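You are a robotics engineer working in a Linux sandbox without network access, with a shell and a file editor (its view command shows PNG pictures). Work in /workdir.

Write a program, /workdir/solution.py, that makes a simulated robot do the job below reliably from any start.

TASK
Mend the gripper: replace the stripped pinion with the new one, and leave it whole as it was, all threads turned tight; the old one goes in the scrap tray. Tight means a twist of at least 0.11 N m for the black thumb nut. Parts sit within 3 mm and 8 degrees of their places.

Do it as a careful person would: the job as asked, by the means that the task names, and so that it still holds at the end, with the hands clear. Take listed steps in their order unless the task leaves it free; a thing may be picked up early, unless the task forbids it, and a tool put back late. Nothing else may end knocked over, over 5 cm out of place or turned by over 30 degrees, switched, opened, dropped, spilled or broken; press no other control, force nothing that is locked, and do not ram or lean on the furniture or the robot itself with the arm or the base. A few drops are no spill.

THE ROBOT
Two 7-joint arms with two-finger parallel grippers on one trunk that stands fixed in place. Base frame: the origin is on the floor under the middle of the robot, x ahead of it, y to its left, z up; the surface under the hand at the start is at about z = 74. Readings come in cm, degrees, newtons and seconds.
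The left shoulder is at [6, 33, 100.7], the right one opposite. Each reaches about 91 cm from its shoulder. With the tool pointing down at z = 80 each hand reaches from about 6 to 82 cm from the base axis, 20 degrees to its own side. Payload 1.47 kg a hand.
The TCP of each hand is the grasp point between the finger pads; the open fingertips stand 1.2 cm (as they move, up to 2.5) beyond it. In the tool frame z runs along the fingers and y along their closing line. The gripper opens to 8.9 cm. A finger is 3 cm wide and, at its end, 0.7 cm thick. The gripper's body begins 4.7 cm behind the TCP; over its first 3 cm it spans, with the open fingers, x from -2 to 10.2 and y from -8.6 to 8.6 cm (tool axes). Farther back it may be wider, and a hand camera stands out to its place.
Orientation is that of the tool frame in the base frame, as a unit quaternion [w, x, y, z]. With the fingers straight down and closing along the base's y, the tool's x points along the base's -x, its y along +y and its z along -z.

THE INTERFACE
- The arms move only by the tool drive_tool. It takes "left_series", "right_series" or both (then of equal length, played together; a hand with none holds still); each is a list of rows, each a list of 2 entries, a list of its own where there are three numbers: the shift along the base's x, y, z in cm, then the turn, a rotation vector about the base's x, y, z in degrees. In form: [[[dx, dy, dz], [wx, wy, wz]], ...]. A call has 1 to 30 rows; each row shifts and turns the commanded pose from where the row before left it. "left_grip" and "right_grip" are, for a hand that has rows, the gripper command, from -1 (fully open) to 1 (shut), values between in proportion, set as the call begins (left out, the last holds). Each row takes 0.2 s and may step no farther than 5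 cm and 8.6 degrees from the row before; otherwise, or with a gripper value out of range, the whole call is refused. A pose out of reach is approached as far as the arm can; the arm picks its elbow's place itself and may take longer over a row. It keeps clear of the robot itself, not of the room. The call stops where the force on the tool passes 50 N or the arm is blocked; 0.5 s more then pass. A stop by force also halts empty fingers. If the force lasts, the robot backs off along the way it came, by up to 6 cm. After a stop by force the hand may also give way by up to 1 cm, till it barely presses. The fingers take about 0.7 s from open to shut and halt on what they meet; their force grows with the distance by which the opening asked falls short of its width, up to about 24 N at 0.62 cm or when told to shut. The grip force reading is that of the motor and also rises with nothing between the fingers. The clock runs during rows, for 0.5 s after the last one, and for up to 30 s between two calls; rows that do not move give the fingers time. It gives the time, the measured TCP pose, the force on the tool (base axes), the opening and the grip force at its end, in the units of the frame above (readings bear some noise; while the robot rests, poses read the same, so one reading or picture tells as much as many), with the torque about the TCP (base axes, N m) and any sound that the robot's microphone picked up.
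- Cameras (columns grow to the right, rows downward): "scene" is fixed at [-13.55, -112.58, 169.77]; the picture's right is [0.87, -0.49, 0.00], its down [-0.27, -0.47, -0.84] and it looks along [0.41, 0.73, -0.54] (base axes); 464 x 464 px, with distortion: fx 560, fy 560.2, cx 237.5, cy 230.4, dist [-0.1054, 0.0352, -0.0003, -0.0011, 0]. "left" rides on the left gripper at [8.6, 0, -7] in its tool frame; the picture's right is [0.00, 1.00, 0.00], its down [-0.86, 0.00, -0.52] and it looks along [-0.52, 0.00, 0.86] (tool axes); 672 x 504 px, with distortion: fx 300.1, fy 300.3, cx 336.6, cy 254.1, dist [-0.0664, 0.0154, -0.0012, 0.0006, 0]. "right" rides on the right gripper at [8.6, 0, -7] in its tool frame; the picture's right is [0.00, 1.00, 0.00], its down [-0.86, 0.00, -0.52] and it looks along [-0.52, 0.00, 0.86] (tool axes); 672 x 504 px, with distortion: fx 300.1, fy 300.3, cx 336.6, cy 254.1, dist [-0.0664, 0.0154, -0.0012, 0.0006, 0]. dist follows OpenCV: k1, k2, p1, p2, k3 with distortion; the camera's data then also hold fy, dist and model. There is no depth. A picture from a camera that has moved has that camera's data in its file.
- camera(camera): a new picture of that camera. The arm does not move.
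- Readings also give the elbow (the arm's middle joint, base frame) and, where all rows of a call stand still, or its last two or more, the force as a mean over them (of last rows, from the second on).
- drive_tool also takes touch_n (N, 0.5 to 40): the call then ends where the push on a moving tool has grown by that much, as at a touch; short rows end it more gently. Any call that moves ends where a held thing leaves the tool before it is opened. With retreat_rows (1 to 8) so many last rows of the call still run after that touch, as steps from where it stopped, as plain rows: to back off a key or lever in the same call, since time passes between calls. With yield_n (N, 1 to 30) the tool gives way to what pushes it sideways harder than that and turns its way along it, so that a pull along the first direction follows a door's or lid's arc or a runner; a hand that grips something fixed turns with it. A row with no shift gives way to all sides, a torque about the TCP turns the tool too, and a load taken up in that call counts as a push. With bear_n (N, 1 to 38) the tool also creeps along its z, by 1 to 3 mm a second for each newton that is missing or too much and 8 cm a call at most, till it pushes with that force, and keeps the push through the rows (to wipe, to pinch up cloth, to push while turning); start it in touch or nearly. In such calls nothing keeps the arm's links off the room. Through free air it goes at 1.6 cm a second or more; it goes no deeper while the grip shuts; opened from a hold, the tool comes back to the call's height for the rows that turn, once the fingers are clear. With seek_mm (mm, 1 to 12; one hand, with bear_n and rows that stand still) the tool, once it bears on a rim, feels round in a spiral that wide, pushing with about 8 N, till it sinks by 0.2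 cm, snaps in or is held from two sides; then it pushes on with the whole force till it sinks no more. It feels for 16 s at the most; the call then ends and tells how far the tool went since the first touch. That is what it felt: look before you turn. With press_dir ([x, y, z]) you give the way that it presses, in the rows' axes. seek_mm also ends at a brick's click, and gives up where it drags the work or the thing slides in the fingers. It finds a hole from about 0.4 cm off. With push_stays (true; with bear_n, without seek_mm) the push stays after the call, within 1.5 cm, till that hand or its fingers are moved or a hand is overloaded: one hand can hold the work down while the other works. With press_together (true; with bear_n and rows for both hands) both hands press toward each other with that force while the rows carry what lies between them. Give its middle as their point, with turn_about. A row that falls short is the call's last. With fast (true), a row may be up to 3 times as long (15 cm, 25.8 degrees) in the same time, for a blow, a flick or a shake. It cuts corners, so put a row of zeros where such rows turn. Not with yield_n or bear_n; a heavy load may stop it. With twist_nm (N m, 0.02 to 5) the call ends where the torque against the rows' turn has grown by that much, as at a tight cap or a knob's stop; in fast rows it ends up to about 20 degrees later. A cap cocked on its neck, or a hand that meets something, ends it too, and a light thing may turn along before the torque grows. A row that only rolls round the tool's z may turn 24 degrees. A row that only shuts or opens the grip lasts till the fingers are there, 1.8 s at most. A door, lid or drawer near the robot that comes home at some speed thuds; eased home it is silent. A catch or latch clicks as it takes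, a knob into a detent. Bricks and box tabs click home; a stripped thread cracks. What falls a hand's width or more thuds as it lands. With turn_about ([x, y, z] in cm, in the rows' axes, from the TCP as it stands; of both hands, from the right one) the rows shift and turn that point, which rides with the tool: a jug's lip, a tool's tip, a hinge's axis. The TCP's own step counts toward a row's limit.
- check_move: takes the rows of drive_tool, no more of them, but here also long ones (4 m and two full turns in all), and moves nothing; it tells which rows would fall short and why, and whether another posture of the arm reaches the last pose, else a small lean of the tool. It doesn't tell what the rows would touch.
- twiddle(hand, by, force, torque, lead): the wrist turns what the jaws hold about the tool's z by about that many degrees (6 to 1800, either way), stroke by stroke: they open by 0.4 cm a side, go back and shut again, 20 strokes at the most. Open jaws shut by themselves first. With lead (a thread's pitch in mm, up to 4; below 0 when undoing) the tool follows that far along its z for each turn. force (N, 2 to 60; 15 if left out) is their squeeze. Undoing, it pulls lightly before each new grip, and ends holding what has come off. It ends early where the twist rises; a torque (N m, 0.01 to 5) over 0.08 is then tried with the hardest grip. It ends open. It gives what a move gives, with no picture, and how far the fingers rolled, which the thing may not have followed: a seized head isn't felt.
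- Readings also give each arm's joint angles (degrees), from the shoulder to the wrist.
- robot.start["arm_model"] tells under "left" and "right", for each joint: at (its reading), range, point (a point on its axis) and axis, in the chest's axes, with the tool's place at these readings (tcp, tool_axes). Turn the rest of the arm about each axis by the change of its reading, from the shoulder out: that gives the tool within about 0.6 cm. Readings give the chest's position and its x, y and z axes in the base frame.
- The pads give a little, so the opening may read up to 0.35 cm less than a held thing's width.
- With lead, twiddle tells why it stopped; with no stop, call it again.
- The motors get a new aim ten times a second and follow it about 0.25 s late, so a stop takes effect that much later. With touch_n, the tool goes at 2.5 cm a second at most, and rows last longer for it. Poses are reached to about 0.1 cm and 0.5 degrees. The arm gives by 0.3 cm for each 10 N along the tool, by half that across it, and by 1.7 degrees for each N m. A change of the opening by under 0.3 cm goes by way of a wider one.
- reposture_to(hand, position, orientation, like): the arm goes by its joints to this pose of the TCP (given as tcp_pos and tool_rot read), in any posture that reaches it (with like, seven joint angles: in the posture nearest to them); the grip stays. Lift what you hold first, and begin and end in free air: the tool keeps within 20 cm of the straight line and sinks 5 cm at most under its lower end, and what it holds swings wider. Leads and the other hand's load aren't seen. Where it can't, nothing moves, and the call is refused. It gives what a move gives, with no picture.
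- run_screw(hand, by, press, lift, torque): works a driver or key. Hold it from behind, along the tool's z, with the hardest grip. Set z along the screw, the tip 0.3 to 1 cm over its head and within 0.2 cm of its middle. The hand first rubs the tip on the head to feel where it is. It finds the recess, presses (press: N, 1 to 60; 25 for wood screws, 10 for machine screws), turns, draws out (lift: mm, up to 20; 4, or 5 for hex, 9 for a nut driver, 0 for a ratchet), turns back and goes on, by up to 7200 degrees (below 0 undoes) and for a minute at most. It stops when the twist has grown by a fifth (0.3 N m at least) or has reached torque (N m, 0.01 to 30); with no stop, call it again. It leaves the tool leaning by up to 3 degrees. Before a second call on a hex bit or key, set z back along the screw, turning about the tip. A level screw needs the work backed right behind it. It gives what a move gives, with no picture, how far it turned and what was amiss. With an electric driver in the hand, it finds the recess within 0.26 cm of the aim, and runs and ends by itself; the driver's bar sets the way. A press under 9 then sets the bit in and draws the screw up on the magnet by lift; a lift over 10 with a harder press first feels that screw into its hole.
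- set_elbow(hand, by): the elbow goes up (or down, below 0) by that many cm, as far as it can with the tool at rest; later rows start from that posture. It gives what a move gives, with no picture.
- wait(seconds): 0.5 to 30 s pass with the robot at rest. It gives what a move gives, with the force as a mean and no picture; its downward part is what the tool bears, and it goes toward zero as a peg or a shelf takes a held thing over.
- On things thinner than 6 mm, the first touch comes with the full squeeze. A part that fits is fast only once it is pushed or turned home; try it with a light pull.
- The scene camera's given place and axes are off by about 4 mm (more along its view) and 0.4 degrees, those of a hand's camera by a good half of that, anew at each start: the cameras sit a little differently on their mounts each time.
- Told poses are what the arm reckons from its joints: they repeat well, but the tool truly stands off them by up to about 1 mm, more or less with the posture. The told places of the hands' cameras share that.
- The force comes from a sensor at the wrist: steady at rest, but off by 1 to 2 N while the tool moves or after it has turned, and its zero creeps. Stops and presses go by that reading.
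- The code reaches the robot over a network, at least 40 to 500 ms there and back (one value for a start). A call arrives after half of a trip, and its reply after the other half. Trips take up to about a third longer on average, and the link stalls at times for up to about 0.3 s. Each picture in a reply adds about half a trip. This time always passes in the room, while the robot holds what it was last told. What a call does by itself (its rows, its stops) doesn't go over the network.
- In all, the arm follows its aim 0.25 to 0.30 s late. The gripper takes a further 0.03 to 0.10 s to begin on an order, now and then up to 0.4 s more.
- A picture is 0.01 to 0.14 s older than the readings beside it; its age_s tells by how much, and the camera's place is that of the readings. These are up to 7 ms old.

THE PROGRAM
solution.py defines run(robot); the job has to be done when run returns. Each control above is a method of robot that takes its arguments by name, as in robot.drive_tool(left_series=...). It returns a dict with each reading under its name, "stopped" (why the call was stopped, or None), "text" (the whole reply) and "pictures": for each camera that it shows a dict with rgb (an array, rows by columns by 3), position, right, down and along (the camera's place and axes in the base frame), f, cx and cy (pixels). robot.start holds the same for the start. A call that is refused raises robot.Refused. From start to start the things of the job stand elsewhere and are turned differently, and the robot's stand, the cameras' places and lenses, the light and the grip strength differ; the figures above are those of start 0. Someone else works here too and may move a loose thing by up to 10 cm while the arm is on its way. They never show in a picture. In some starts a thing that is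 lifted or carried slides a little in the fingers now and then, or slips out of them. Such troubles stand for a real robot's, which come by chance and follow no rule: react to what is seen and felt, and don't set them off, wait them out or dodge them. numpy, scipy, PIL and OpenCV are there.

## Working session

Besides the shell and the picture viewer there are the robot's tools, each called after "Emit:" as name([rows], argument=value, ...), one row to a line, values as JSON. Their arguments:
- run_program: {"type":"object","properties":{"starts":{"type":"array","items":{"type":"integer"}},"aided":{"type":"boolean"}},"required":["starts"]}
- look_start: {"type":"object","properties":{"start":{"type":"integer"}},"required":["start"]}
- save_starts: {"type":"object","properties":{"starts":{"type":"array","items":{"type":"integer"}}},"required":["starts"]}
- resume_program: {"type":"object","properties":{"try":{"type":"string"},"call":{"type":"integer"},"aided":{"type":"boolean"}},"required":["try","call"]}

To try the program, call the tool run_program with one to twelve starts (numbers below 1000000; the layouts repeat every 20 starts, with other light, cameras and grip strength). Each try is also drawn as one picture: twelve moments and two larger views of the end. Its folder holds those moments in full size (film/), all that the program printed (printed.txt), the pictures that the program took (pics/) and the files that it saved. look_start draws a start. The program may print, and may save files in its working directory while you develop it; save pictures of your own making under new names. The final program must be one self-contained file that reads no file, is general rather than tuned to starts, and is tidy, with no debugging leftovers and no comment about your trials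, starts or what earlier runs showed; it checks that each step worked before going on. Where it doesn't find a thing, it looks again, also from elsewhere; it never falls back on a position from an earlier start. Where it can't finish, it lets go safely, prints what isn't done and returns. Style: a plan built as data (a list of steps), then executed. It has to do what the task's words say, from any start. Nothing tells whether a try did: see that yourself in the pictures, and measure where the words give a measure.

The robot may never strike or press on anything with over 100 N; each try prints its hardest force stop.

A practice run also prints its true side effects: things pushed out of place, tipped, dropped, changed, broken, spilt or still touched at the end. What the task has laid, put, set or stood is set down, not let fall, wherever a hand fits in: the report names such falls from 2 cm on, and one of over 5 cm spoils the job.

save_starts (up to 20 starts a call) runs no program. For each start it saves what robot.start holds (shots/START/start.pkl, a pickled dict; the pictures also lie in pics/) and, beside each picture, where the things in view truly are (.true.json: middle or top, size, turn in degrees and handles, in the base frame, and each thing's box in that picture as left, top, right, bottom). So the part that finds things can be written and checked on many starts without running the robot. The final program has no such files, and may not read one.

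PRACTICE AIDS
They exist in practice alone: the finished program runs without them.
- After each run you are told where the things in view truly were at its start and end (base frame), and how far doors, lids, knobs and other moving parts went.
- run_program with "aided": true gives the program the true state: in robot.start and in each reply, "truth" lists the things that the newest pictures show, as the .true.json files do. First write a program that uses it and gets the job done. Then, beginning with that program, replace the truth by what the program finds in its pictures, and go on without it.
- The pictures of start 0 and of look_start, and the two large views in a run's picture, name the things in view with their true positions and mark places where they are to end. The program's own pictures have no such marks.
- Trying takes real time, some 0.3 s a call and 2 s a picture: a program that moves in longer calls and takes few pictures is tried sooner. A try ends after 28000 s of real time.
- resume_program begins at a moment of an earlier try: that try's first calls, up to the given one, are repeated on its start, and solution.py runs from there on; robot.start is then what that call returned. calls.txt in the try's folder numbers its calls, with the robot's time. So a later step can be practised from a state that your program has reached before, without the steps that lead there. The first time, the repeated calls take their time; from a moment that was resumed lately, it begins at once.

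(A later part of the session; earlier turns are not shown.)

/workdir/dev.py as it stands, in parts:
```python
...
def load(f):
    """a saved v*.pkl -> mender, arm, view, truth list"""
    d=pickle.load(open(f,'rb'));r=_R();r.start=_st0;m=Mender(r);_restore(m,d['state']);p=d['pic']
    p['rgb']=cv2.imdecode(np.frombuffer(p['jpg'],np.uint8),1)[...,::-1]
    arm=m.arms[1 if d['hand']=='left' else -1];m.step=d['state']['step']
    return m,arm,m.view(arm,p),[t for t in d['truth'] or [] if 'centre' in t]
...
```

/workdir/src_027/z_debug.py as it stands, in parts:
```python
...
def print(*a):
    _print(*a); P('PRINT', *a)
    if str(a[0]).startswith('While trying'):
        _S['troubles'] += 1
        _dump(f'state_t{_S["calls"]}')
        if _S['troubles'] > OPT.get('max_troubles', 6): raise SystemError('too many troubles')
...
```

View /workdir/runs/027_start119/film.png

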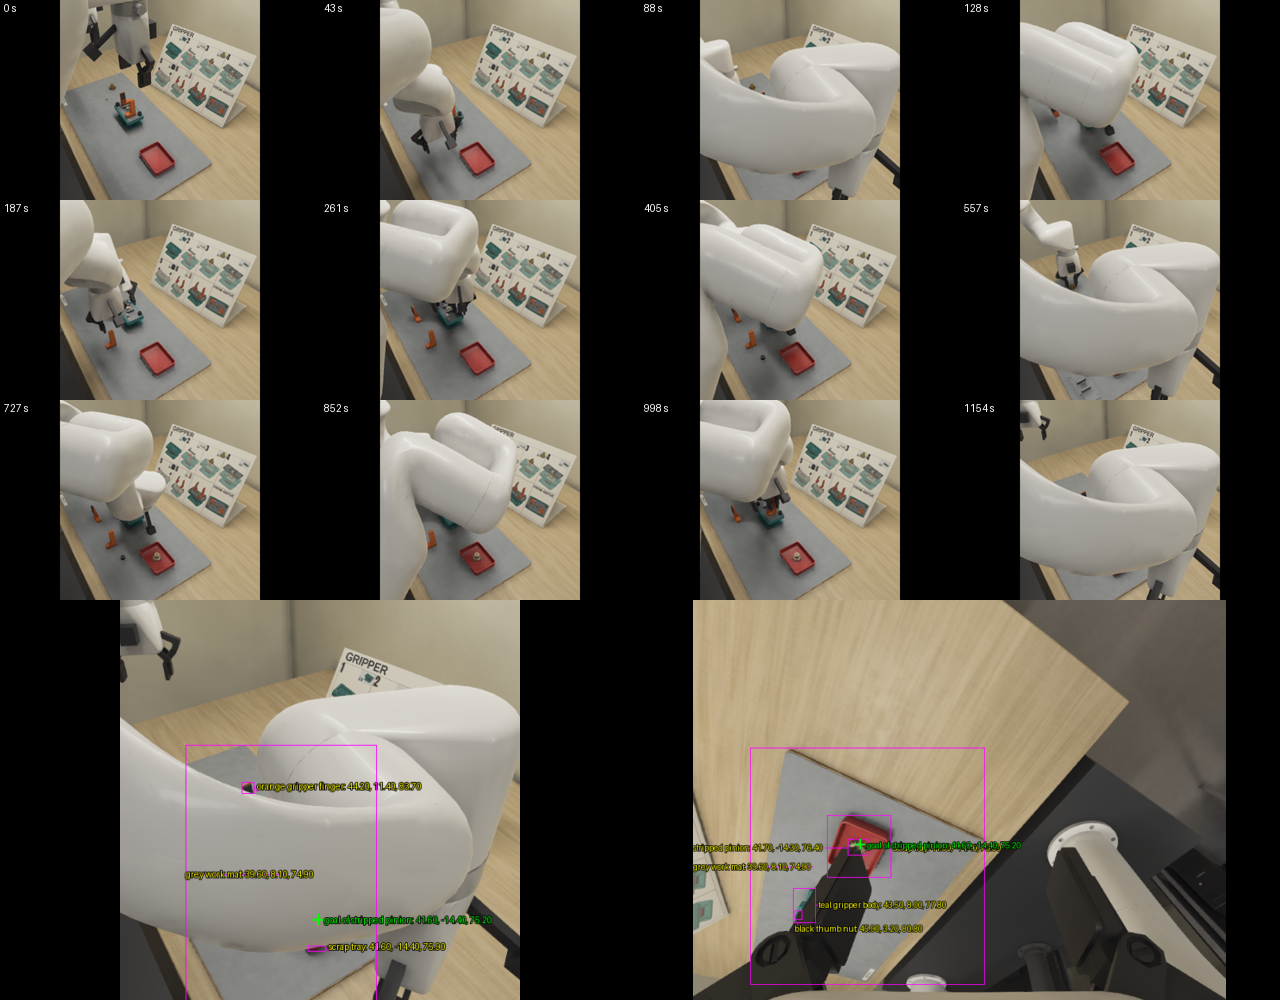

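```bash
cd /workdir && ls runs | tail -30 | tr '\n' ' '; ls runs/027_start119/film runs/027_start119/pics | grep -i true | head -3; cat > offs027.py <<'EOF'
import numpy as np
# start: pinion, cover, rack-, rack+, finger-, nut-, finger+, nut+
D = {
112: [(48.2,2.5),(48.2,2.5),(46.3,1.0),(50.1,3.8),(47.4,-1.1),(50.4,-2.3),(49.1,5.9),(46.0,7.3)],
113: [(53.5,7.5),(53.5,7.5),(51.5,6.0),(55.4,8.8),(52.6,3.9),(55.6,2.6),(54.5,10.9),(51.3,12.4)],
114: [(43.1,13.0),(43.1,13.0),(41.2,11.7),(45.0,14.3),(42.3,9.5),(45.2,8.1),(44.0,16.4),(41.0,17.8)],
115: [(42.8,-2.0),(42.9,-2.0),(40.9,-3.2),(44.8,-0.8),(42.0,-5.4),(45.0,-6.9),(43.7,1.4),(40.7,2.8)],
116: [(58.8,2.5),(58.8,2.5),(56.9,1.1),(60.6,3.8),(58.0,-1.0),(61.0,-2.3),(59.6,5.9),(56.5,7.3)],
117: [(43.0,-6.9),(42.9,-6.9),(41.1,-8.2),(44.8,-5.5),(42.2,-10.3),(45.4,-11.6),(43.6,-3.4),(40.6,-2.1)],
118: [(59.0,3.0),(59.0,3.0),(57.1,1.7),(60.9,4.4),(58.2,-0.4),(61.2,-1.8),(59.8,6.6),(56.7,7.9)],
119: [(43.5,7.9),(43.5,8.0),(41.7,6.4),(45.4,9.4),(42.9,4.3),(45.9,3.2),(44.2,11.4),(41.2,12.7)],
120: [(47.8,7.8),(47.8,7.8),(45.9,6.4),(49.7,9.1),(47.0,4.3),(50.0,2.9),(48.6,11.2),(45.6,12.6)],
121: [(48.5,3.2),(48.5,3.2),(46.6,2.1),(50.4,4.3),(47.7,-0.1),(50.7,-1.7),(49.3,6.4),(46.3,8.0)],
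122: [(43.3,2.8),(43.4,2.7),(41.5,1.4),(45.2,4.0),(42.6,-0.8),(45.6,-2.1),(44.2,6.1),(41.1,7.6)],
123: [(47.9,2.8),(48.0,2.8),(46.1,1.3),(49.8,4.2),(47.3,-0.8),(50.3,-2.0),(48.7,6.3),(45.5,7.5)],
}
for s, d in D.items():
    p = np.array(d); c = p[[0,1,5,7]].mean(0)
    v = p[7]-p[5]; a = np.arctan2(v[1], v[0]) - np.arctan2(4.8, -2.3)
    R = np.array([[np.cos(a), -np.sin(a)],[np.sin(a), np.cos(a)]])
    q = (p - c) @ R
    print(s, 'racks out', np.round([-q[2,1]-1.3, q[3,1]-1.3],2), 'fingers out', np.round([-q[4,1]-3.4, q[6,1]-3.4],2), 'x', np.round([-q[4,0]-0.7, q[6,0]-0.7],2))
EOF
python3 offs027.py; cat dev.py | head -60; cat runs/027_start119/pics/635_left.json
```

```text
025_start51 025_start52 025_start54 025_start55 025_start57 025_start58 026_start41 026_start42 026_start44 026_start46 026_start50 026_start51 026_start52 026_start53 026_start54 026_start56 026_start58 026_start59 027_start112 027_start113 027_start114 027_start115 027_start116 027_start117 027_start118 027_start119 027_start120 027_start121 027_start122 027_start123 112 racks out [0.23 0.03] fingers out [0.21 0.01] x [0.04 0.14]
113 racks out [0.27 0.06] fingers out [0.23 0.03] x [0.05 0.21]
114 racks out [0.05 0.1 ] fingers out [0.1  0.06] x [-0.03  0.07]
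115 racks out [-0.07 -0.02] fingers out [-0.    0.05] x [0.05 0.05]
116 racks out [0.12 0.02] fingers out [0.11 0.01] x [0.05 0.1 ]
117 racks out [-0.01  0.04] fingers out [0.01 0.06] x [ 0.15 -0.  ]
118 racks out [0.05 0.1 ] fingers out [0.03 0.19] x [0.03 0.08]
119 racks out [0.23 0.13] fingers out [0.24 0.04] x [-0.03  0.02]
120 racks out [0.11 0.06] fingers out [0.09 0.04] x [0.03 0.03]
121 racks out [-0.19 -0.14] fingers out [-0.11 -0.16] x [0.03 0.03]
122 racks out [ 0.07 -0.03] fingers out [ 0.16 -0.04] x [0.01 0.11]
123 racks out [0.14 0.09] fingers out [0.16 0.11] x [-0.    0.15]
import pickle,glob,json,sys,time,os
for f in sorted(glob.glob('src/[a-y]_*.py')): exec(compile(open(f).read(),f,'exec'))
from mont import mont
np.set_printoptions(precision=2,suppress=True,linewidth=200)
six=lambda T:np.r_[T[:3,3],Rotation.from_matrix(T[:3,:3]).as_euler('ZYX',degrees=True)]
def pic(f): return list(pickle.load(open(f+'.pkl','rb'))['pictures'].values())[0]
def draw(v,things,scene=(),sc=3,pad=15,crop=True):
    im=cv2.resize(np.clip(255*(v.rgb[...,::-1]/255)**.7,0,255).astype(np.uint8),None,fx=sc,fy=sc,interpolation=cv2.INTER_CUBIC);al=[]
    for t in things:
        _,px,n=v.edges(t,[*things,*scene])
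        if not len(px):continue
        off,s=v.match(px,n,1.5);al.append(px)
        for p,o,w in zip(px,off,s): cv2.circle(im,tuple(np.round((p+.5)*sc-.5).astype(int)),1,(0,255,0) if w>.2 and abs(o)<.7 else (0,0,255),-1)
    if not al or not crop: return np.ascontiguousarray(im[::-1,::-1])
    al=np.vstack(al);a=(np.maximum(al.min(0)-pad,0)*sc).astype(int);b=((al.max(0)+pad)*sc).astype(int)
    return np.ascontiguousarray(im[a[1]:b[1],a[0]:b[0]][::-1,::-1])
class _R: pass
_dbg=open('src/z_debug.py').read()
exec(_dbg[_dbg.index('def _restore'):_dbg.index('def _dump')])
_st0=pickle.load(open('shots/8/start.pkl','rb'))
def load(f):
    """a saved v*.pkl -> mender, arm, view, truth list"""
    d=pickle.load(open(f,'rb'));r=_R();r.start=_st0;m=Mender(r);_restore(m,d['state']);p=d['pic']
    p['rgb']=cv2.imdecode(np.frombuffer(p['jpg'],np.uint8),1)[...,::-1]
    arm=m.arms[1 if d['hand']=='left' else -1];m.step=d['state']['step']
    return m,arm,m.view(arm,p),[t for t in d['truth'] or [] if 'centre' in t]
def rawv(v): return np.ascontiguousarray(np.clip(255*(v.rgb[::-1,::-1,::-1]/255)**.8,0,255).astype(np.uint8))
{"position": [35.01, 6.42, 97.51], "right": [-0.2009, 0.9797, -0.0019], "down": [0.8382, 0.1729, 0.5173], "along": [0.5071, 0.1022, -0.8558], "f": 300.1, "cx": 336.6, "cy": 254.1, "fy": 300.3, "dist": [-0.0664, 0.0154, -0.0012, 0.0006, 0], "model": "radial", "age_s": 0.106}
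```

```bash
cd /workdir && cat src/z_debug.py | head -90; ls runs/023_start40 | wc -l; python3 - <<'EOF'
import pickle,glob
f=sorted(glob.glob('runs/023_start40/v*.pkl'))[-1]
d=pickle.load(open(f,'rb'))
print(d.keys()); 
for t in d['truth']: print(t)
print(d['state'].keys())
EOF
```

```text
# ======================= DEVELOPMENT HOOKS =======================
import pickle, base64, time, traceback, os, zlib
np.set_printoptions(precision=2, suppress=True, linewidth=200)
_S = dict(calls=0, clock=0, truth={}, mender=None, pic=0, troubles=0, view=None)
_print = print
def P(*a):
    with open('log.txt', 'a') as f: _print(*a, file=f)
def print(*a):
    _print(*a); P('PRINT', *a)
    if str(a[0]).startswith('While trying'):
        _S['troubles'] += 1
        _dump(f'state_t{_S["calls"]}')
        if _S['troubles'] > OPT.get('max_troubles', 6): raise SystemError('too many troubles')
def _six(T): return np.r_[T[:3, 3], Rotation.from_matrix(T[:3, :3]).as_euler('ZYX', degrees=True)]
class _Robot:
    def __init__(s, r): s.r = r; s.start = r.start; s.Refused = r.Refused; s.note(r.start)
    def note(s, o):
        _S['clock'] = o.get('clock', _S['clock'])
        if o.get('truth'): _S['truth'] = [t for t in o['truth'] if 'centre' in t]
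    def camera(s, **k):
        o = s.r.camera(**k); _S['calls'] += 1; s.note(o); p = o['pictures'][k['camera']]
        P(f"#{_S['calls']} camera {k['camera']}")
        m = _S['mender']
        pickle.dump(dict(pic={**{a: b for a, b in p.items() if a != 'rgb'}, 'jpg': cv2.imencode('.png', np.asarray(p['rgb'])[..., ::-1])[1].tobytes()}, hand=k['camera'], state=_state(m), truth=o.get('truth')), open(f"v{_S['calls']:04d}.pkl", 'wb'))
        return o
    def check_move(s, **k):
        o = s.r.check_move(**k); _S['calls'] += 1; P(f"#{_S['calls']} check", o['text'][:120]); return o
    def drive_tool(s, **k):
        h = 'left' if 'left_series' in k else 'right'; rows = np.array(k[h + '_series']).reshape(-1, 6)
        try: o = s.r.drive_tool(**k)
        except s.Refused as e: _S['calls'] += 1; P('REFUSED', e, rows); raise
        _S['calls'] += 1; s.note(o); q = o[h + '_tool_rot']
        e = (Rotation.from_quat([*q[1:], q[0]]) * Rotation.from_quat([0, 1, 0, 0])).as_euler('ZYX', degrees=True)
        ex = ' | '.join(l for l in o['text'].split('\n') if not l.startswith(('left_', 'right_', 'chest', 'clock', 'left joints', 'right joints', 'stops so')))
        P(f"#{_S['calls']} {o['clock']} {h[0]} n{len(rows)} d{rows.sum(0).round(2).tolist()}", {a: round(b, 2) for a, b in k.items() if 'series' not in a}, '->', o[h + '_tcp_pos'], e.round(1).tolist(), 'F', o[h + '_force'], 'Tz', o[h + '_torque'][2], 'g', o[h + '_finger_gap'], o[h + '_grip_force'], 'j7', o[h + '_joint angles'][6], ex.replace('the force on the tool changed by as much as was asked', 'TOUCH')[:170].split('; the commanded')[0])
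        return o
    def __getattr__(s, n):
        def f(**k):
            o = getattr(s.r, n)(**k); _S['calls'] += 1; s.note(o); P(f"#{_S['calls']}", n, k.get('hand'), o.get(k.get('hand', 'left') + '_joint angles'), o.get('stopped')); return o
        return f
def _state(m):
    return dict(parts={p.name: (p.local, p.parent and p.parent.name, p.lost, {a: b for a, b in vars(p).items() if a in ('side',)}) for p in m.parts},
                arms={s: dict(aim=a.aim, mount=a.mount.local, camera=a.camera, shoulder=a.shoulder, load=a.load and a.load.name, tool=a.tool.local, gap=a.gap, load_width=a.load_width, load_measured=a.load_measured) for s, a in m.arms.items()},
                leaflet=m.leaflet.local, mat_z=m.mat_z, mat_points=m.mat_points, bare=np.packbits(m.bare), near_mat=np.packbits(m.near_mat), steadier=m.steadier and m.steadier.side, step=_S.get('step'), calls=_S['calls'])
def _restore(m, st):
    by = {t.name: t for t in [*m.parts, *[a.tool for a in m.arms.values()]]}
    for n, (l, par, lost, ex) in st['parts'].items(): by[n].local, by[n].parent, by[n].lost = l.copy(), by.get(par), lost; vars(by[n]).update(ex)
    for s, d in st['arms'].items():
        a = m.arms[s]; a.aim, a.mount.local, a.camera, a.load, a.tool.local, a.gap = d['aim'], d['mount'], d['camera'], by.get(d['load']), d['tool'], d['gap']; a.calibrated = True; a.load_width = d.get('load_width', 0); a.load_measured = d.get('load_measured', True)
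    m.leaflet.local, m.mat_z, m.mat_points, m.steadier = st['leaflet'], st['mat_z'], st['mat_points'], m.arms.get(st['steadier'])
    m.bare, m.near_mat = (np.unpackbits(st[k])[:m.bare.size].reshape(m.bare.shape) > 0 for k in ('bare', 'near_mat'))
def _dump(n): pickle.dump(_state(_S['mender']), open(n + '.pkl', 'wb'))
_N = dict(body='gripper body', tray='scrap tray', rack='rack', finger='gripper finger', nut='nut', cover='cover')
def _err(part):
    c = [t for t in _S['truth'] if _N.get(part.kind, part.name) in t['name']]
    if not c: return ''
    k = part.shape.corners; mid = (k.min(0) + k.max(0)) / 2
    if part.kind == 'rack': mid[0] = -.2
    mid = carry(part.pose, mid); t = min(c, key=lambda t: length(mid - t['centre']))
    return f"err {mid - t['centre']} true yaw {t['yaw']} tilt {t['tilt']}"
_bf = best_fit
def best_fit(*a, **k):
    r = _bf(*a, **k); _S.setdefault('sup', []).append(round(float(r[1]), 2)); return r
def _wrap(name, after):
    f = getattr(Mender, name)
    def g(self, *a, **k):
        _S['sup'] = []; t = time.process_time(); r = f(self, *a, **k); P('   ', name, *after(self, r, *a), 'sup', _S['sup'][-8:], f'{time.process_time() - t:.1f}s'); return r
    setattr(Mender, name, g)
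_wrap('sight', lambda m, r, v, p: (p.name, r, _six(inverse(p.seat) @ p.local if m.mounted(p) else p.pose), _err(p)))
_weigh = Mender.weigh
def _weigh2(*a):
    s = list(_S.get('sup', [])); r = _weigh(*a); _S['sup'] = sorted(s + [round(float(r[0]), 2)]); return r
Mender.weigh = _weigh2
_wrap('identify', lambda m, r, v, p, at=None: (p.name, r, m.mounted(p), _six(p.pose), 'tilt', round(tilt_of(p.pose)), 'rel', p.at - m.body.at, _err(p)))
_wrap('best_pinch', lambda m, r, p: (p.name, r[0].name, r[0].coordinates(r[1][-1]), r[2], round(righting_pitch(inverse(r[1][-1]) @ p.pose))))
_wrap('parking_place', lambda m, r, a: (_six(r)[:4] - [*m.body.at, 0],))
_wrap('sight_load', lambda m, r, v, a: (a.load.name, _six(DOWN @ a.load.local), 'now', round(v.support(a.load), 2), _err(a.load)))
_wrap('hold', lambda m, r, a, p: (p.name, _six(DOWN @ p.local), _err(p)))
_wrap('calibrate', lambda m, r, s: (_six(m.arms[s].mount.local), m.mat_z, _six(m.body.pose), _err(m.body)))
_wrap('inspect', lambda m, r: ([(p.name, p.offset) for p in m.parts if m.mounted(p)],))
_attempt = attempt
def attempt(mender, name, *a):
    _S['step'] = [s[0] for s in _PLAN].index(name)
    if _S['step'] >= OPT.get('stop', 99): raise SystemError('planned stop')
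    P(f"=== STEP {_S['step']} {name} call {_S['calls']} t {_S['clock']}"); _dump(f"state_{_S['step']}")
    return _attempt(mender, name, *a)
_PLAN, _run, _init = list(PLAN), run, Mender.__init__
def _init2(self, robot):
110
dict_keys(['pic', 'hand', 'state', 'truth'])
{'name': 'new pinion', 'centre': [48.0, 7.8, 80.2], 'size': [3.1, 3.2, 2.4], 'yaw': 113.0, 'tilt': 0, 'foot_top_z': [79.0, 81.4]}
{'name': 'grey gear cover', 'centre': [48.0, 7.9, 80.6], 'size': [12.0, 5.8, 1.5], 'yaw': -91.0, 'tilt': 0, 'foot_top_z': [79.9, 81.4]}
{'name': 'white toothed rack', 'centre': [46.2, 6.6, 80.2], 'size': [6.2, 1.4, 2.4], 'yaw': -90.0, 'tilt': 2, 'foot_top_z': [79.0, 81.5]}
{'name': 'white toothed rack', 'centre': [49.9, 9.1, 80.2], 'size': [6.2, 1.4, 2.4], 'yaw': 89.0, 'tilt': 3, 'foot_top_z': [79.0, 81.5]}
{'name': 'orange gripper finger', 'centre': [47.2, 4.5, 83.7], 'size': [1.8, 3.8, 6.8], 'yaw': -90.0, 'tilt': 2, 'foot_top_z': [80.2, 87.2]}
{'name': 'black thumb nut', 'centre': [50.3, 3.0, 80.8], 'size': [1.6, 1.6, 1.2], 'yaw': 174.0, 'tilt': 0, 'foot_top_z': [80.2, 81.4]}
{'name': 'orange gripper finger', 'centre': [48.8, 11.2, 83.7], 'size': [1.8, 3.8, 6.8], 'yaw': 89.0, 'tilt': 3, 'foot_top_z': [80.2, 87.2]}
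{'name': 'black thumb nut', 'centre': [45.8, 12.7, 80.8], 'size': [1.6, 1.6, 1.2], 'yaw': -74.0, 'tilt': 0, 'foot_top_z': [80.2, 81.4]}
{'name': 'stripped pinion', 'centre': [46.4, -14.2, 76.4], 'size': [2.8, 3.2, 2.4], 'yaw': -97.0, 'tilt': 0, 'foot_top_z': [75.2, 77.6]}
{'name': 'scrap tray', 'top': [46.5, -14.5, 75.2], 'size': [10.4, 7.4], 'yaw': -90.0}
{'name': 'teal gripper body', 'centre': [48.0, 7.8, 77.8], 'size': [12.0, 7.2, 6.1], 'yaw': -90.0, 'tilt': 0, 'foot_top_z': [74.8, 80.9]}
{'name': 'grey work mat', 'centre': [44.5, 8.0, 74.9], 'size': [68.0, 34.0, 1.8], 'yaw': -90.0, 'tilt': 0, 'foot_top_z': [74.0, 75.8]}
{'name': 'scrap tray', 'centre': [46.5, -14.5, 75.9], 'size': [11.0, 8.0, 2.2], 'yaw': -90.0, 'tilt': 0, 'foot_top_z': [74.8, 77.0]}
{'name': 'gripper leaflet', 'centre': [79.7, 2.3, 87.3], 'size': [42.0, 19.3, 26.5], 'yaw': -95.0, 'tilt': 0, 'foot_top_z': [74.0, 100.5]}
dict_keys(['parts', 'arms', 'leaflet', 'mat_z', 'mat_points', 'bare', 'near_mat', 'steadier', 'step', 'calls'])
```

```bash
cd /workdir && python3 - <<'EOF'
import pickle,glob,numpy as np
for run in sorted(glob.glob('runs/023_start*'))+sorted(glob.glob('runs/015_start*')):
    out=[];last=None
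    for f in sorted(glob.glob(run+'/v*.pkl')):
        d=pickle.load(open(f,'rb')); st=d['state']['step']
        if st is None or st<10 or not d['truth']: continue
        T=[t for t in d['truth'] if 'centre' in t]
        b=[t for t in T if 'body' in t['name']]; r=[t for t in T if 'rack' in t['name']]
        if not b or len(r)<2: continue
        b=b[0];a=np.radians(b['yaw']+90);ax=np.array([-np.sin(a),np.cos(a)])
        y=sorted([(np.array(t['centre'][:2])-b['centre'][:2])@ax for t in r])
        o=(round(-y[0]-1.3,1),round(y[1]-1.3,1))
        if o!=last or (out and not out[-1].startswith(str(st))): out.append(f"{st}:{o[0]*10:+.0f}/{o[1]*10:+.0f}")
        last=o
    if out: print(run[5:],' '.join(out))
EOF
grep -h "inspect" runs/024_start*/log.txt | grep -v STEP | cut -c1-140
```

```text
023_start40 10:-2/-1 10:+0/-1 10:+0/+0 10:+0/-1 11:+0/-1 12:+0/-1 12:-1/-1 12:-0/-1 12:-1/-1 13:-1/-1 13:-0/-1 13:-1/-1 14:-1/-1 15:-1/-1 16:-1/-0
023_start42 10:-2/-2 10:+1/-2 10:-1/-1 11:-1/-1 12:-1/-1 13:-1/-1 13:-1/-2 13:-1/-1 13:-0/-2 14:-0/-2 15:+0/-2 15:-1/-1 16:-1/-1
023_start47 10:-3/-3 10:-1/-3 10:-1/-0 10:+1/-1 11:+1/-1 11:+1/-0 12:+1/-0 12:-0/+1 12:+1/-0 12:+1/+1 12:-0/+1 13:-0/+1 13:+1/-0 13:+1/+1 13:+1/-0 14:+1/-0 14:+1/+1 14:+1/-0 14:+2/-0 15:+2/-0 15:+2/+1 15:+2/-0 15:+2/+1 16:+2/+1
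023_start49 10:-1/-2 10:-1/-0 10:+1/-0 10:+2/+2 10:-0/+2 11:-0/+2 11:-0/+1 12:-0/+1 12:+1/+1 12:-0/+2 12:-0/+1 13:-0/+1 13:+1/+1 13:-0/+1 13:+1/+1 13:-0/+1 14:-0/+1 14:-1/+1 15:-0/+1 15:-1/+1 15:-0/-0 15:-1/+1 16:-1/+1
023_start50 10:-3/-3 10:-0/-3 10:-0/-0 10:-1/-0 11:-1/-0 11:-0/-0 12:-0/-0 13:+0/-0 14:+1/-1 14:-0/-0 14:+1/-0 14:-0/-0 15:-0/-0 15:+1/-0 15:-0/-0 15:-0/-1 16:-0/-1
023_start51 10:-2/-2 10:-0/-2 10:-0/+0 10:-0/-1 11:-0/-1 12:+0/-1 12:-0/-0 12:-0/-1 13:-0/-1 14:+0/-1 15:+0/-1 15:-1/+0 15:+0/-1 15:-1/+1 16:-1/+1
023_start53 10:-2/-2 10:+1/-2 10:+1/-1 10:-0/+0 11:-0/+0 12:+0/-0 12:+0/+1 12:+0/-0 12:+0/+1 12:+0/+0 13:+0/+0 13:-1/+0 13:+0/+0 13:-1/+0 13:+0/-1 14:+0/-1 14:+2/+0 15:+2/+0 15:+1/+0 15:+1/+1 16:+1/+1
023_start56 10:-4/-4 10:+0/-4 10:+0/+0 10:+2/+2 10:+2/-0 11:+2/-0 11:+1/+1 12:+1/+1 13:+1/+1 13:+1/+0 13:+1/+1 13:+2/+0 14:+2/+1 14:+2/+0 14:+2/+1 14:+2/+0 14:+2/+1 15:+2/+1 15:+2/-0 15:+1/+1 15:+2/+1 16:+2/+1
015_start1 10:-2/-2 10:+1/-2 10:+1/-1 10:-3/-3 10:+0/-1 11:+0/-1 12:+0/-1 12:+1/-2 12:+0/-1 12:+0/-2 12:-1/-1 13:-1/-1 13:-1/-2 13:-0/-1 14:-0/-1 14:-1/-1 15:-1/-1 16:-1/-1
015_start12 10:-3/-3 10:+1/-3 10:+1/-1 11:+1/-1 11:+0/-1 12:+0/-1 12:+1/-1 13:+1/-1 13:-0/-0 14:-0/-0 14:+1/-0 15:+1/-0 15:+2/-1 15:+1/-0 16:+1/-0
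015_start14 10:-1/-1 10:-3/-3 10:+1/-1 11:+1/-1 11:+1/+0 12:+1/+0 12:+0/-0 12:+1/-0 12:+1/-1 12:+0/-0 13:+0/-0 13:+0/-1 14:+0/-0 15:+0/-0 15:+1/-1 15:+0/-0 15:+1/-1 16:+1/-1
015_start15 10:-2/-1 10:-3/-4 10:-0/-1 11:-0/-1 11:-1/-1 12:-1/-1 12:-0/-2 12:-1/-1 13:-1/-1 13:+0/-2 13:-1/-1 13:-1/-2 13:-0/-1 14:-0/-1 15:-0/-1 15:-0/-0 16:-0/-0
015_start16 10:-3/-2 10:-0/-2 10:-0/-0 10:+2/+2 10:-0/+2 10:-0/+1 11:-0/+1
015_start17 10:-1/+0 10:-1/-1 11:-1/-1 12:-1/-1 12:-2/+0 12:-2/-1 13:-2/-1 13:-1/-0 13:-0/-1 14:-1/-0 14:-0/-0 15:-0/-0 15:-0/-1 15:-0/+1 16:+1/-0
015_start18 10:-6/-5 10:-2/-5 10:-2/+1 10:-1/+0 11:-1/+0 11:-1/-1 12:-1/-1 12:+0/-1 12:-1/+0 12:+0/-0 13:+0/-0 13:-1/+0 13:+0/-1 13:-1/-0 13:+0/-1 14:+0/+0 14:+1/-0 15:+1/-0 15:+2/+0 15:+1/+1 16:+1/+1
015_start19 10:-1/-2 10:-1/-1 11:-1/-1 11:+0/-1 12:+0/-1 12:-1/+0 12:-1/-1 12:+0/-1 12:-1/+0 12:-0/-0 13:-0/-0 13:-1/-0 14:+0/-1 15:+0/-1 15:-1/-0 15:-0/-1 15:-1/+1 16:+0/+1
015_start3 10:-2/-2 10:-2/-0 10:+0/-0 10:+1/+0 11:+1/+0 12:+1/-0 12:+0/-0 12:+1/-0 13:+1/-0 13:+0/+0 13:+1/-1 14:+0/-1 14:+1/-1 14:+0/+0 14:+1/+0 14:+0/+0 15:+0/+0 15:+0/-1 15:+0/+0 16:+0/+0
015_start5 10:-2/-3 10:-2/+0 10:-0/+0 10:-1/-2 10:-1/+0 11:-1/+0 12:-1/+0 12:-2/+0 13:-2/+0 13:-1/-1 13:-1/+0 13:-1/-1 14:-1/-1 14:+0/-2 14:-1/-1 14:+0/-2 15:+0/-2 15:+0/-1 15:+0/-2 15:+0/-1 16:+0/-1
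015_start6 10:-1/-2 10:-3/-3 10:-3/-1 10:-1/-1 11:-1/-1 11:+0/-1 12:+0/-1 12:-1/-1 12:+0/-1 12:-2/-1 12:-1/-1 12:-2/-1 13:-2/-1 13:-2/+0 13:-2/-1 13:-1/-1 14:-1/-1 15:-1/-1 15:+0/+0 16:-1/+1
015_start8 10:-1/-2 10:-1/+0 10:-1/-1 11:-1/-1 12:-1/-1 12:-2/-1 13:-2/-1 13:-1/-2 13:-1/-1 13:-1/-2 13:-1/-1 14:-1/-1 14:+1/-2 15:+1/-2 15:+0/-1 15:+1/-1 15:+0/+1 16:+0/+1
PRINT While trying to inspect the gripper: the fingers had moved along their slots
```

```bash
cd /workdir && sed -n '/STEP 14/,$p' runs/024_start109/log.txt | cut -c1-215 | grep -v reposture | head -120
```

```text
=== STEP 14 press on the right finger call 502 t 1108.7
#503 1113.3 r n15 d[-14.24, -2.88, -3.54, 0.29, 0.15, -87.36] {} -> [32.19, 5.32, 84.95] [91.7, 0.2, 0.0] F [-0.6, 0.5, 0.6] Tz 0.0 g 3.0 0.1 j7 150.9 
#504 1114.6 r n1 d[0.0, 0.0, 0.0, 0.0, 0.0, 0.0] {'right_grip': 0.1} -> [32.19, 5.33, 84.95] [91.7, 0.2, 0.0] F [-0.5, 0.5, 0.4] Tz 0.01 g 4.01 0.0 j7 150.9 
#505 camera right
    sight right finger True [  32.21    5.31   74.79 -178.25    0.02    0.19]  sup [0.89] 0.1s
#506 1116.5 r n2 d[0.05, 0.0, 0.0, 0.06, 0.0, -0.04] {'touch_n': 7} -> [32.19, 5.33, 84.95] [91.7, 0.2, 0.0] F [0.2, 0.0, -0.2] Tz 0.0 g 4.01 0.0 j7 150.9 
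#507 1120.4 r n15 d[0.0, 0.0, -5.5, 0.0, 0.0, 0.0] {'touch_n': 4} -> [32.22, 5.3, 79.42] [91.7, 0.2, 0.1] F [-0.3, -0.2, 0.0] Tz 0.0 g 4.01 0.0 j7 156.2 
#508 1121.9 r n1 d[0.0, 0.0, 0.0, 0.0, 0.0, 0.0] {'right_grip': 1.0} -> [32.22, 5.32, 79.45] [91.7, 0.2, 0.0] F [0.0, -0.1, 0.0] Tz -0.01 g 1.8 24.9 j7 156.2 
#509 camera right
    hold right finger [ 0.04  0.03 -4.63 90.33 -0.11  0.1 ]  sup [0.76] 0.1s
#510 1125.2 r n9 d[0.0, 0.0, 1.9, 0.0, 0.0, 0.0] {'touch_n': 5} -> [32.21, 5.31, 81.37] [91.7, 0.2, 0.0] F [0.0, -0.3, -0.1] Tz -0.01 g 1.8 24.7 j7 154.2 
#511 1128.3 r n11 d[11.85, 4.28, 7.12, 0.1, -0.08, -1.63] {} -> [44.11, 9.58, 88.45] [90.2, -0.1, -0.2] F [-0.1, 0.0, -0.4] Tz 0.01 g 1.8 24.9 j7 149.5 
#512 camera right
    sight_load right finger [ 0.04  0.03 -4.63 90.33 -0.11  0.1 ] now 0.72  sup [0.76] 0.1s
    sight gripper body True [44.04 13.03 74.77  0.31  0.02 -0.08]  sup [0.93] 0.1s
    sight right rack True [ 0.    0.16  0.   -0.01  0.23 -0.  ]  sup [0.72] 0.0s
#513 1130.9 r n5 d[-0.01, -0.15, -1.77, -0.07, 0.05, -0.15] {} -> [44.08, 9.43, 86.74] [90.2, -0.1, -0.1] F [0.1, 0.1, -0.6] Tz 0.0 g 1.8 25.1 j7 149.9 
#514 camera right
    sight_load right finger [ 0.04  0.03 -4.63 90.33 -0.11  0.1 ] now 0.76  sup [0.79] 0.1s
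    sight gripper body True [44.05 12.99 74.76  0.29  0.   -0.01]  sup [0.78] 0.1s
#515 1133.3 r n4 d[0.01, -0.05, -0.39, 0.05, -0.02, -0.09] {} -> [44.1, 9.39, 86.34] [90.2, -0.1, -0.1] F [0.0, 0.3, -0.2] Tz 0.0 g 1.8 24.6 j7 150.0 
#516 1135.4 r n19 d[-0.01, -0.0, -1.76, 0.01, -0.01, -0.08] {'touch_n': 2.5} -> [44.15, 9.44, 86.03] [90.2, -0.1, -0.1] F [-0.1, 0.3, 0.6] Tz 0.01 g 1.8 25.2 j7 150.1 stopped in row 6 (right hand): TOUCH
#517 1138.3 r n10 d[0.0, 0.0, 0.0, 0.0, 0.0, 0.0] {'bear_n': 3.0} -> [44.08, 9.39, 85.85] [89.6, -0.2, 0.3] F [-1.5, 0.2, 2.3] Tz 0.01 g 1.8 24.4 j7 150.1 
#518 1141.2 r n10 d[0.0, -0.0, 0.0, 0.0, 0.0, -0.0] {'bear_n': 3.0} -> [44.08, 9.36, 85.09] [89.8, -0.3, 0.2] F [-1.9, -0.4, 2.1] Tz 0.01 g 1.8 24.9 j7 150.1 
#519 1144.4 r n12 d[0.0, 0.0, -1.02, 0.0, 0.0, 0.0] {'touch_n': 15} -> [44.08, 9.39, 84.94] [89.8, -0.1, 0.4] F [-1.0, -0.5, 1.3] Tz 0.01 g 1.8 25.2 j7 150.0 heard: snap | stopped in row 12 (right hand): TOUCH
#520 1145.7 r n1 d[0.0, 0.0, 0.0, 0.0, 0.0, 0.0] {'right_grip': 0.1} -> [44.08, 9.42, 84.93] [89.8, -0.1, 0.4] F [-0.1, 0.2, 0.1] Tz 0.0 g 4.01 0.0 j7 150.0 
#521 1147.6 r n5 d[0.0, 0.0, 5.5, 0.0, 0.0, 0.0] {} -> [44.09, 9.45, 90.45] [89.8, -0.1, 0.4] F [0.1, 0.1, 0.0] Tz -0.01 g 4.01 0.0 j7 147.9 
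#522 camera right
    sight gripper body True [44.06 13.08 74.77  0.52 -0.01 -0.03]  sup [0.96] 0.2s
    sight right finger True [-0.09  0.35  0.06 -0.65 -3.12  0.2 ]  sup [0.94] 0.1s
=== STEP 15 press on the left finger call 522 t 1147.6
#523 1149.7 l n1 d[0.0, 0.0, 0.0, 0.0, 0.0, 0.0] {'left_grip': -1.0} -> [43.68, 16.94, 80.26] [-89.7, -32.8, -0.1] F [-0.5, 0.8, -0.2] Tz 0.04 g 8.88 0.0 j7 52.2 
#524 1151.7 l n6 d[-0.01, 4.34, 6.72, 0.0, 0.0, 0.0] {} -> [43.69, 21.31, 86.98] [-89.7, -32.8, -0.1] F [-0.5, 0.5, -0.3] Tz 0.04 g 8.88 0.0 j7 60.6 
#525 1155.1 l n12 d[-7.66, 25.9, 12.84, 31.47, -8.36, -30.33] {} -> [36.02, 47.25, 99.8] [-120.0, 0.2, -0.1] F [-0.4, -0.3, -0.5] Tz -0.01 g 8.88 0.1 j7 41.8 
#527 1158.2 r n5 d[0.04, -4.33, 0.32, -0.09, -0.1, 0.57] {} -> [44.13, 5.05, 90.72] [90.5, -0.0, 0.3] F [-0.1, -0.3, -0.4] Tz -0.01 g 4.01 0.0 j7 142.4 
#528 1159.7 r n1 d[0.0, 0.0, 0.0, 0.0, 0.0, 0.0] {'right_grip': -1.0} -> [44.12, 5.08, 90.72] [90.5, -0.0, 0.3] F [-0.3, 0.3, -0.2] Tz 0.0 g 8.83 0.1 j7 142.4 
#529 camera right
    sight gripper body True [44.06 13.07 74.78  0.38  0.   -0.01]  sup [0.93] 0.2s
#530 1163.7 r n6 d[-0.03, 1.22, -5.58, 33.0, 0.13, -0.16] {'touch_n': 7} -> [44.04, 6.31, 85.09] [90.5, -32.8, 0.3] F [1.4, -0.4, -0.3] Tz 0.1 g 8.83 0.0 j7 104.3 
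#531 1167.2 r n13 d[-0.02, 3.11, -4.79, 0.0, -0.0, 0.0] {'touch_n': 5} -> [44.11, 9.44, 80.31] [90.4, -33.0, -0.1] F [0.1, 0.0, -0.4] Tz 0.02 g 8.83 0.0 j7 106.8 
#532 1169.1 r n1 d[0.0, 0.0, 0.0, 0.0, 0.0, 0.0] {'right_grip': 1.0} -> [44.04, 9.43, 80.31] [90.4, -32.8, 0.0] F [-1.0, 1.7, 1.0] Tz 0.02 g 7.01 24.8 j7 106.8 
#533 1170.5 r n2 d[0.0, 0.0, -0.2, 0.0, -0.0, 0.0] {'touch_n': 15} -> [44.06, 9.41, 80.31] [90.3, -33.0, 0.1] F [-3.5, -0.7, 5.2] Tz -0.02 g 7.01 24.5 j7 106.7 
#534 1173.6 l n11 d[-4.0, -18.49, -14.85, -0.1, -0.03, 30.8] {} -> [31.91, 28.63, 85.0] [-89.4, 0.1, 0.1] F [-1.0, 0.2, -0.3] Tz -0.02 g 8.88 0.1 j7 97.8 
#535 1175.0 l n1 d[0.0, 0.0, 0.0, 0.0, 0.0, 0.0] {'left_grip': 0.1} -> [31.97, 28.69, 84.98] [-89.4, 0.0, 0.0] F [-1.3, 0.1, -0.4] Tz -0.02 g 4.01 0.1 j7 97.5 
#536 camera left
    sight left finger True [32.04 28.63 74.77  0.49  0.02  0.19]  sup [0.92] 0.2s
#537 1177.0 l n2 d[0.07, -0.01, -0.04, -0.03, 0.03, -0.25] {'touch_n': 7} -> [31.97, 28.68, 84.97] [-89.4, 0.0, 0.0] F [-0.1, -0.2, -0.2] Tz 0.0 g 4.01 0.0 j7 97.5 
#538 1180.9 l n15 d[0.0, 0.0, -5.5, -0.0, -0.0, 0.0] {'touch_n': 4} -> [31.99, 28.62, 79.49] [-89.4, -0.1, -0.1] F [0.2, 0.3, -0.2] Tz 0.0 g 4.01 0.0 j7 97.4 
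#539 1182.2 l n1 d[0.0, 0.0, 0.0, 0.0, 0.0, 0.0] {'left_grip': 1.0} -> [31.99, 28.62, 79.52] [-89.4, -0.1, 0.1] F [0.5, -0.1, -0.3] Tz 0.0 g 1.8 24.5 j7 97.4 
#540 camera left
    hold left finger [-0.02  0.07 -4.76 89.56  0.13 -0.06]  sup [0.58] 0.1s
#541 1185.4 l n9 d[0.0, 0.0, 1.9, 0.0, 0.0, 0.0] {'touch_n': 5} -> [32.03, 28.63, 81.34] [-89.4, -0.1, 0.1] F [0.0, 0.4, -0.1] Tz 0.0 g 1.8 25.2 j7 97.4 
#542 1188.7 l n12 d[11.97, -12.13, 7.3, 0.05, -0.12, 0.34] {} -> [44.05, 16.56, 88.65] [-89.4, 0.0, 0.0] F [0.0, 0.5, 0.1] Tz 0.0 g 1.8 23.5 j7 113.0 
#543 camera left
    sight_load left finger [-0.02  0.07 -4.76 89.56  0.13 -0.06] now 0.62  sup [0.8] 0.1s
    sight gripper body True [43.89 13.12 74.76  0.95  0.01  0.05]  sup [0.81] 0.1s
    sight left rack True [ 0.01  0.2   0.    0.04  0.78 -0.  ]  sup [0.62] 0.0s
#544 1191.3 l n5 d[-0.23, 0.16, -1.83, 0.09, -0.04, 0.64] {} -> [43.78, 16.66, 86.77] [-88.5, 0.0, 0.0] F [-0.1, 0.4, -0.2] Tz 0.0 g 1.8 25.1 j7 114.1 
#545 camera left
    sight_load left finger [-0.02  0.07 -4.76 89.56  0.13 -0.06] now 0.52  sup [0.72] 0.1s
    sight gripper body True [43.88 13.12 74.75  0.82 -0.01 -0.  ]  sup [0.8] 0.1s
#546 1193.8 l n4 d[0.0, 0.02, -0.34, -0.01, -0.07, -0.15] {} -> [43.76, 16.76, 86.44] [-88.5, 0.0, 0.0] F [-0.1, 0.4, 0.0] Tz 0.0 g 1.8 24.7 j7 114.1 
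#547 1197.9 l n19 d[0.01, -0.02, -1.75, 0.02, -0.06, -0.08] {'touch_n': 2.5} -> [43.83, 16.7, 85.09] [-88.5, 0.0, 0.0] F [0.3, -0.2, 0.7] Tz 0.0 g 1.8 25.0 j7 114.6 stopped in row 16 (left hand): TOUCH
#548 1200.6 l n10 d[0.0, 0.0, -0.89, -0.0, 0.0, 0.0] {'touch_n': 15} -> [43.87, 16.73, 84.97] [-88.5, 0.0, 0.0] F [-0.1, 0.0, 1.0] Tz -0.01 g 1.8 24.8 j7 114.6 heard: snap | stopped in row 9 (left hand): TOUCH
#549 1202.0 l n1 d[0.0, 0.0, 0.0, 0.0, 0.0, 0.0] {'left_grip': 0.1} -> [43.86, 16.74, 84.97] [-88.5, 0.0, 0.0] F [-0.2, 0.2, -0.1] Tz -0.01 g 4.01 0.0 j7 114.6 
#550 1204.0 l n5 d[0.0, 0.0, 5.5, -0.0, 0.0, 0.0] {} -> [43.76, 16.77, 90.48] [-88.5, -0.0, 0.2] F [0.0, 0.0, 0.1] Tz 0.0 g 4.01 0.1 j7 113.1 
#551 camera left
    sight gripper body True [43.9  13.06 74.75  0.7  -0.    0.12]  sup [0.82] 0.1s
    sight left finger True [-0.02  0.32  0.04  0.86 -0.31  0.44]  sup [0.86] 0.1s
=== STEP 16 inspect the gripper call 551 t 1204.0
#552 1206.0 r n1 d[0.0, 0.0, 0.0, 0.0, 0.0, 0.0] {'right_grip': -1.0} -> [44.13, 9.31, 80.29] [90.3, -32.9, -0.0] F [0.0, 0.0, 0.0] Tz 0.01 g 8.88 0.0 j7 106.5 
#553 1208.1 r n6 d[0.02, -4.35, 6.71, 0.0, -0.0, 0.0] {} -> [44.13, 4.96, 86.95] [90.4, -33.0, -0.1] F [0.4, -0.2, 0.0] Tz 0.05 g 8.88 0.1 j7 101.1 
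#554 1212.6 r n18 d[-8.12, -45.01, 12.84, -31.52, -8.51, 29.63] {} -> [36.0, -40.12, 99.85] [120.3, 0.0, -0.2] F [-1.1, 0.3, 0.1] Tz 0.0 g 8.88 0.0 j7 34.2 
#556 1215.8 l n3 d[0.12, -3.67, -0.02, -0.05, 0.13, 15.88] {} -> [43.92, 13.07, 90.49] [-72.8, -0.0, 0.2] F [0.0, 0.0, 0.0] Tz -0.01 g 4.01 0.2 j7 134.1 
#557 1217.3 l n1 d[0.0, 0.0, 0.0, 0.0, 0.0, 0.0] {'left_grip': -1.0} -> [43.91, 13.05, 90.48] [-72.8, -0.0, 0.2] F [-0.2, 0.0, 0.1] Tz -0.01 g 8.83 0.0 j7 134.0 
#558 camera left
#559 1219.5 l n4 d[0.0, 0.0, 0.0, 0.1, 0.02, -90.0] {} -> [43.9, 13.06, 90.48] [-162.8, -0.0, 0.2] F [0.9, -0.1, -0.1] Tz 0.02 g 8.83 0.0 j7 43.9 
#560 camera left
#561 1222.0 l n4 d[0.0, 0.0, 0.0, 0.1, 0.02, -90.0] {} -> [43.91, 13.04, 90.48] [107.1, 0.3, -0.2] F [0.3, -0.4, -0.4] Tz 0.0 g 8.83 0.1 j7 -46.0 
#562 camera left
#563 1224.4 l n4 d[0.0, 0.0, 0.0, 0.1, 0.02, -90.0] {} -> [43.89, 13.07, 90.45] [17.1, 0.2, 0.1] F [-0.7, 0.0, 0.5] Tz -0.03 g 8.83 0.0 j7 -135.8 
#564 camera left
    sight gripper body True [43.89 13.06 74.75  0.76 -0.    0.02]  sup [0.93] 0.2s
    sight left finger True [ 0.02  0.33  0.    1.36 -0.55  0.21]  sup [0.78] 0.1s
    sight right finger True [-0.05  0.31  0.08 -0.28 -3.4   0.22]  sup [0.85] 0.1s
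#565 1232.9 l n30 d[-7.91, 33.99, 9.28, -0.03, -0.02, 222.76] {} -> [36.05, 47.12, 99.64] [-120.1, 0.1, 0.3] F [0.4, -0.1, -0.1] Tz 0.01 g 8.83 0.0 j7 30.9 
#567 1239.0 r n17 d[8.0, 45.11, -9.06, -0.0, 0.06, -29.33] {} -> [43.93, 5.0, 90.73] [91.0, 0.1, -0.1] F [-1.0, 0.4, 0.1] Tz -0.01 g 8.88 0.1 j7 142.7 
#568 1240.1 r n1 d[0.0, 0.0, 0.0, 0.0, 0.0, 0.0] {'right_grip': -1.0} -> [43.94, 4.99, 90.75] [91.0, 0.1, -0.1] F [-1.5, 0.3, 0.1] Tz 0.0 g 8.88 0.0 j7 142.6 
#569 camera right
    sight gripper body True [44.24 12.95 74.78  0.39 -0.01 -0.01]  sup [0.89] 0.2s
#570 1244.1 r n6 d[0.31, 1.13, -5.56, 33.03, 0.39, -0.46] {'touch_n': 7} -> [44.31, 6.2, 85.11] [90.3, -32.9, -0.0] F [1.4, -0.3, -0.5] Tz 0.1 g 8.88 0.1 j7 102.9 
#571 1247.5 r n13 d[-0.02, 3.11, -4.79, 0.0, 0.0, 0.0] {'touch_n': 5} -> [44.34, 9.31, 80.39] [90.3, -32.9, -0.0] F [-0.1, -0.4, -0.1] Tz 0.0 g 8.88 0.1 j7 105.5 
#572 1249.6 r n1 d[0.0, 0.0, 0.0, 0.0, 0.0, 0.0] {'right_grip': 1.0} -> [44.22, 9.34, 80.39] [90.2, -32.8, 0.1] F [-1.2, -0.3, 1.1] Tz 0.05 g 7.01 24.7 j7 105.6 
#573 1250.8 r n2 d[0.0, 0.0, -0.2, 0.0, 0.0, -0.0] {'touch_n': 15} -> [44.27, 9.36, 80.39] [90.2, -32.8, 0.1] F [-0.4, 0.8, 2.4] Tz -0.08 g 7.01 24.9 j7 105.6 
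#574 1254.3 l n13 d[8.18, -30.42, -9.23, -0.0, 0.13, 31.78] {} -> [44.17, 16.63, 90.44] [-88.2, 0.1, -0.1] F [0.2, -0.2, 0.1] Tz 0.0 g 8.83 0.0 j7 113.8 
#575 1255.9 l n1 d[0.0, 0.0, 0.0, 0.0, 0.0, 0.0] {'left_grip': 0.1} -> [44.16, 16.65, 90.47] [-88.2, 0.0, -0.2] F [0.2, -0.1, -0.1] Tz -0.01 g 3.96 0.0 j7 113.8 
#576 camera left
    sight gripper body True [44.09 13.1  74.74  0.5  -0.01  0.11]  sup [0.83] 0.2s
    sight left finger True [-0.01  0.36  0.06  0.41 -2.17  0.39]  sup [0.88] 0.1s
#577 1257.9 l n2 d[-0.14, 0.2, -0.02, -0.03, -0.03, -0.85] {'touch_n': 7} -> [44.1, 16.91, 90.44] [-89.0, 0.0, -0.2] F [-0.2, 0.3, -0.7] Tz 0.01 g 3.96 0.1 j7 112.6 
#578 1261.8 l n15 d[0.0, 0.0, -5.5, -0.0, -0.0, 0.0] {'touch_n': 4} -> [44.04, 16.89, 84.95] [-89.2, 0.0, -0.2] F [0.0, 0.0, 0.4] Tz 0.0 g 3.96 0.1 j7 113.8 
#579 1263.3 l n1 d[0.0, 0.0, 0.0, 0.0, 0.0, 0.0] {'left_grip': 1.0} -> [44.05, 16.89, 84.98] [-89.2, 0.0, 0.0] F [0.5, -0.3, 0.3] Tz 0.0 g 1.8 24.1 j7 113.8 
#580 camera left
    hold left finger [ 0.07  0.05 -4.69 88.46 -0.08 -0.06]  sup [0.48] 0.1s
#581 1265.7 l n5 d[0.0, -0.31, -0.0, 0.0, 0.0, 0.0] {'touch_n': 6} -> [44.08, 16.53, 85.0] [-89.2, 0.1, -0.1] F [0.2, 0.2, -0.3] Tz 0.01 g 1.8 25.3 j7 114.3 
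#582 1266.9 l n1 d[0.0, 0.0, 0.0, 0.0, 0.0, 0.0] {'left_grip': 0.1} -> [44.05, 16.52, 84.9] [-89.2, 0.1, -0.1] F [0.2, 0.0, 0.2] Tz 0.0 g 4.01 0.1 j7 114.3 
PRINT While trying to inspect the gripper: the fingers had moved along their slots
#583 1268.3 l n1 d[0.0, 0.0, 0.0, 0.0, 0.0, 0.0] {'left_grip': -0.08} -> [44.05, 16.52, 84.91] [-89.2, 0.2, 0.0] F [0.1, -0.1, 0.1] Tz 0.0 g 4.8 0.1 j7 114.3 
#584 1271.6 l n12 d[0.0, -0.02, 5.5, 0.0, 0.0, 0.0] {'touch_n': 15} -> [44.04, 16.55, 90.49] [-89.2, 0.2, 0.0] F [-0.1, -0.1, -0.3] Tz 0.0 g 4.8 0.1 j7 113.1 
#585 1275.1 l n13 d[-8.05, 30.58, 9.31, 0.0, 0.0, -30.91] {} -> [36.02, 47.18, 99.75] [-120.0, -0.1, -0.1] F [0.5, -0.2, -0.4] Tz 0.01 g 4.8 0.0 j7 46.4 
#587 1277.9 r n1 d[0.0, 0.0, 0.0, 0.0, 0.0, 0.0] {'right_grip': -1.0} -> [44.3, 9.28, 80.37] [90.1, -33.0, 0.1] F [-0.1, 0.0, 0.0] Tz 0.0 g 8.88 0.0 j7 105.4 
#588 1279.8 r n5 d[0.03, -4.36, 6.71, 0.0, 0.0, -0.0] {} -> [44.29, 4.95, 86.91] [90.2, -33.0, -0.1] F [-0.1, 0.0, -0.4] Tz -0.01 g 8.88 0.0 j7 100.2 
#589 1284.2 r n18 d[-8.29, -44.93, 12.86, -31.52, -8.51, 29.7] {} -> [36.02, -39.99, 99.79] [119.9, -0.2, -0.1] F [-1.2, 0.4, 0.1] Tz 0.0 g 8.88 0.0 j7 35.3 
#591 1289.6 l n14 d[8.08, -34.03, -9.3, 0.04, -0.03, 47.4] {} -> [44.01, 13.08, 90.34] [-72.5, 0.0, -0.2] F [-0.3, 0.2, 0.0] Tz -0.01 g 4.8 0.1 j7 134.0 
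#592 1291.1 l n1 d[0.0, 0.0, 0.0, 0.0, 0.0, 0.0] {'left_grip': -1.0} -> [44.02, 13.16, 90.36] [-72.5, -0.1, -0.2] F [0.2, 0.1, -0.1] Tz 0.0 g 8.88 0.1 j7 133.9 
#593 camera left
#594 1293.2 l n4 d[0.0, 0.0, 0.0, -0.1, -0.02, -90.0] {} -> [44.07, 13.14, 90.36] [-163.0, -0.1, -0.1] F [1.1, -0.4, -0.8] Tz 0.02 g 8.88 0.0 j7 43.8 
#595 camera left
#596 1295.7 l n4 d[0.0, 0.0, 0.0, -0.1, -0.02, -90.0] {} -> [44.07, 13.16, 90.37] [107.1, -0.2, 0.1] F [0.1, -0.1, -0.4] Tz 0.01 g 8.88 0.1 j7 -45.9 
#597 camera left
```

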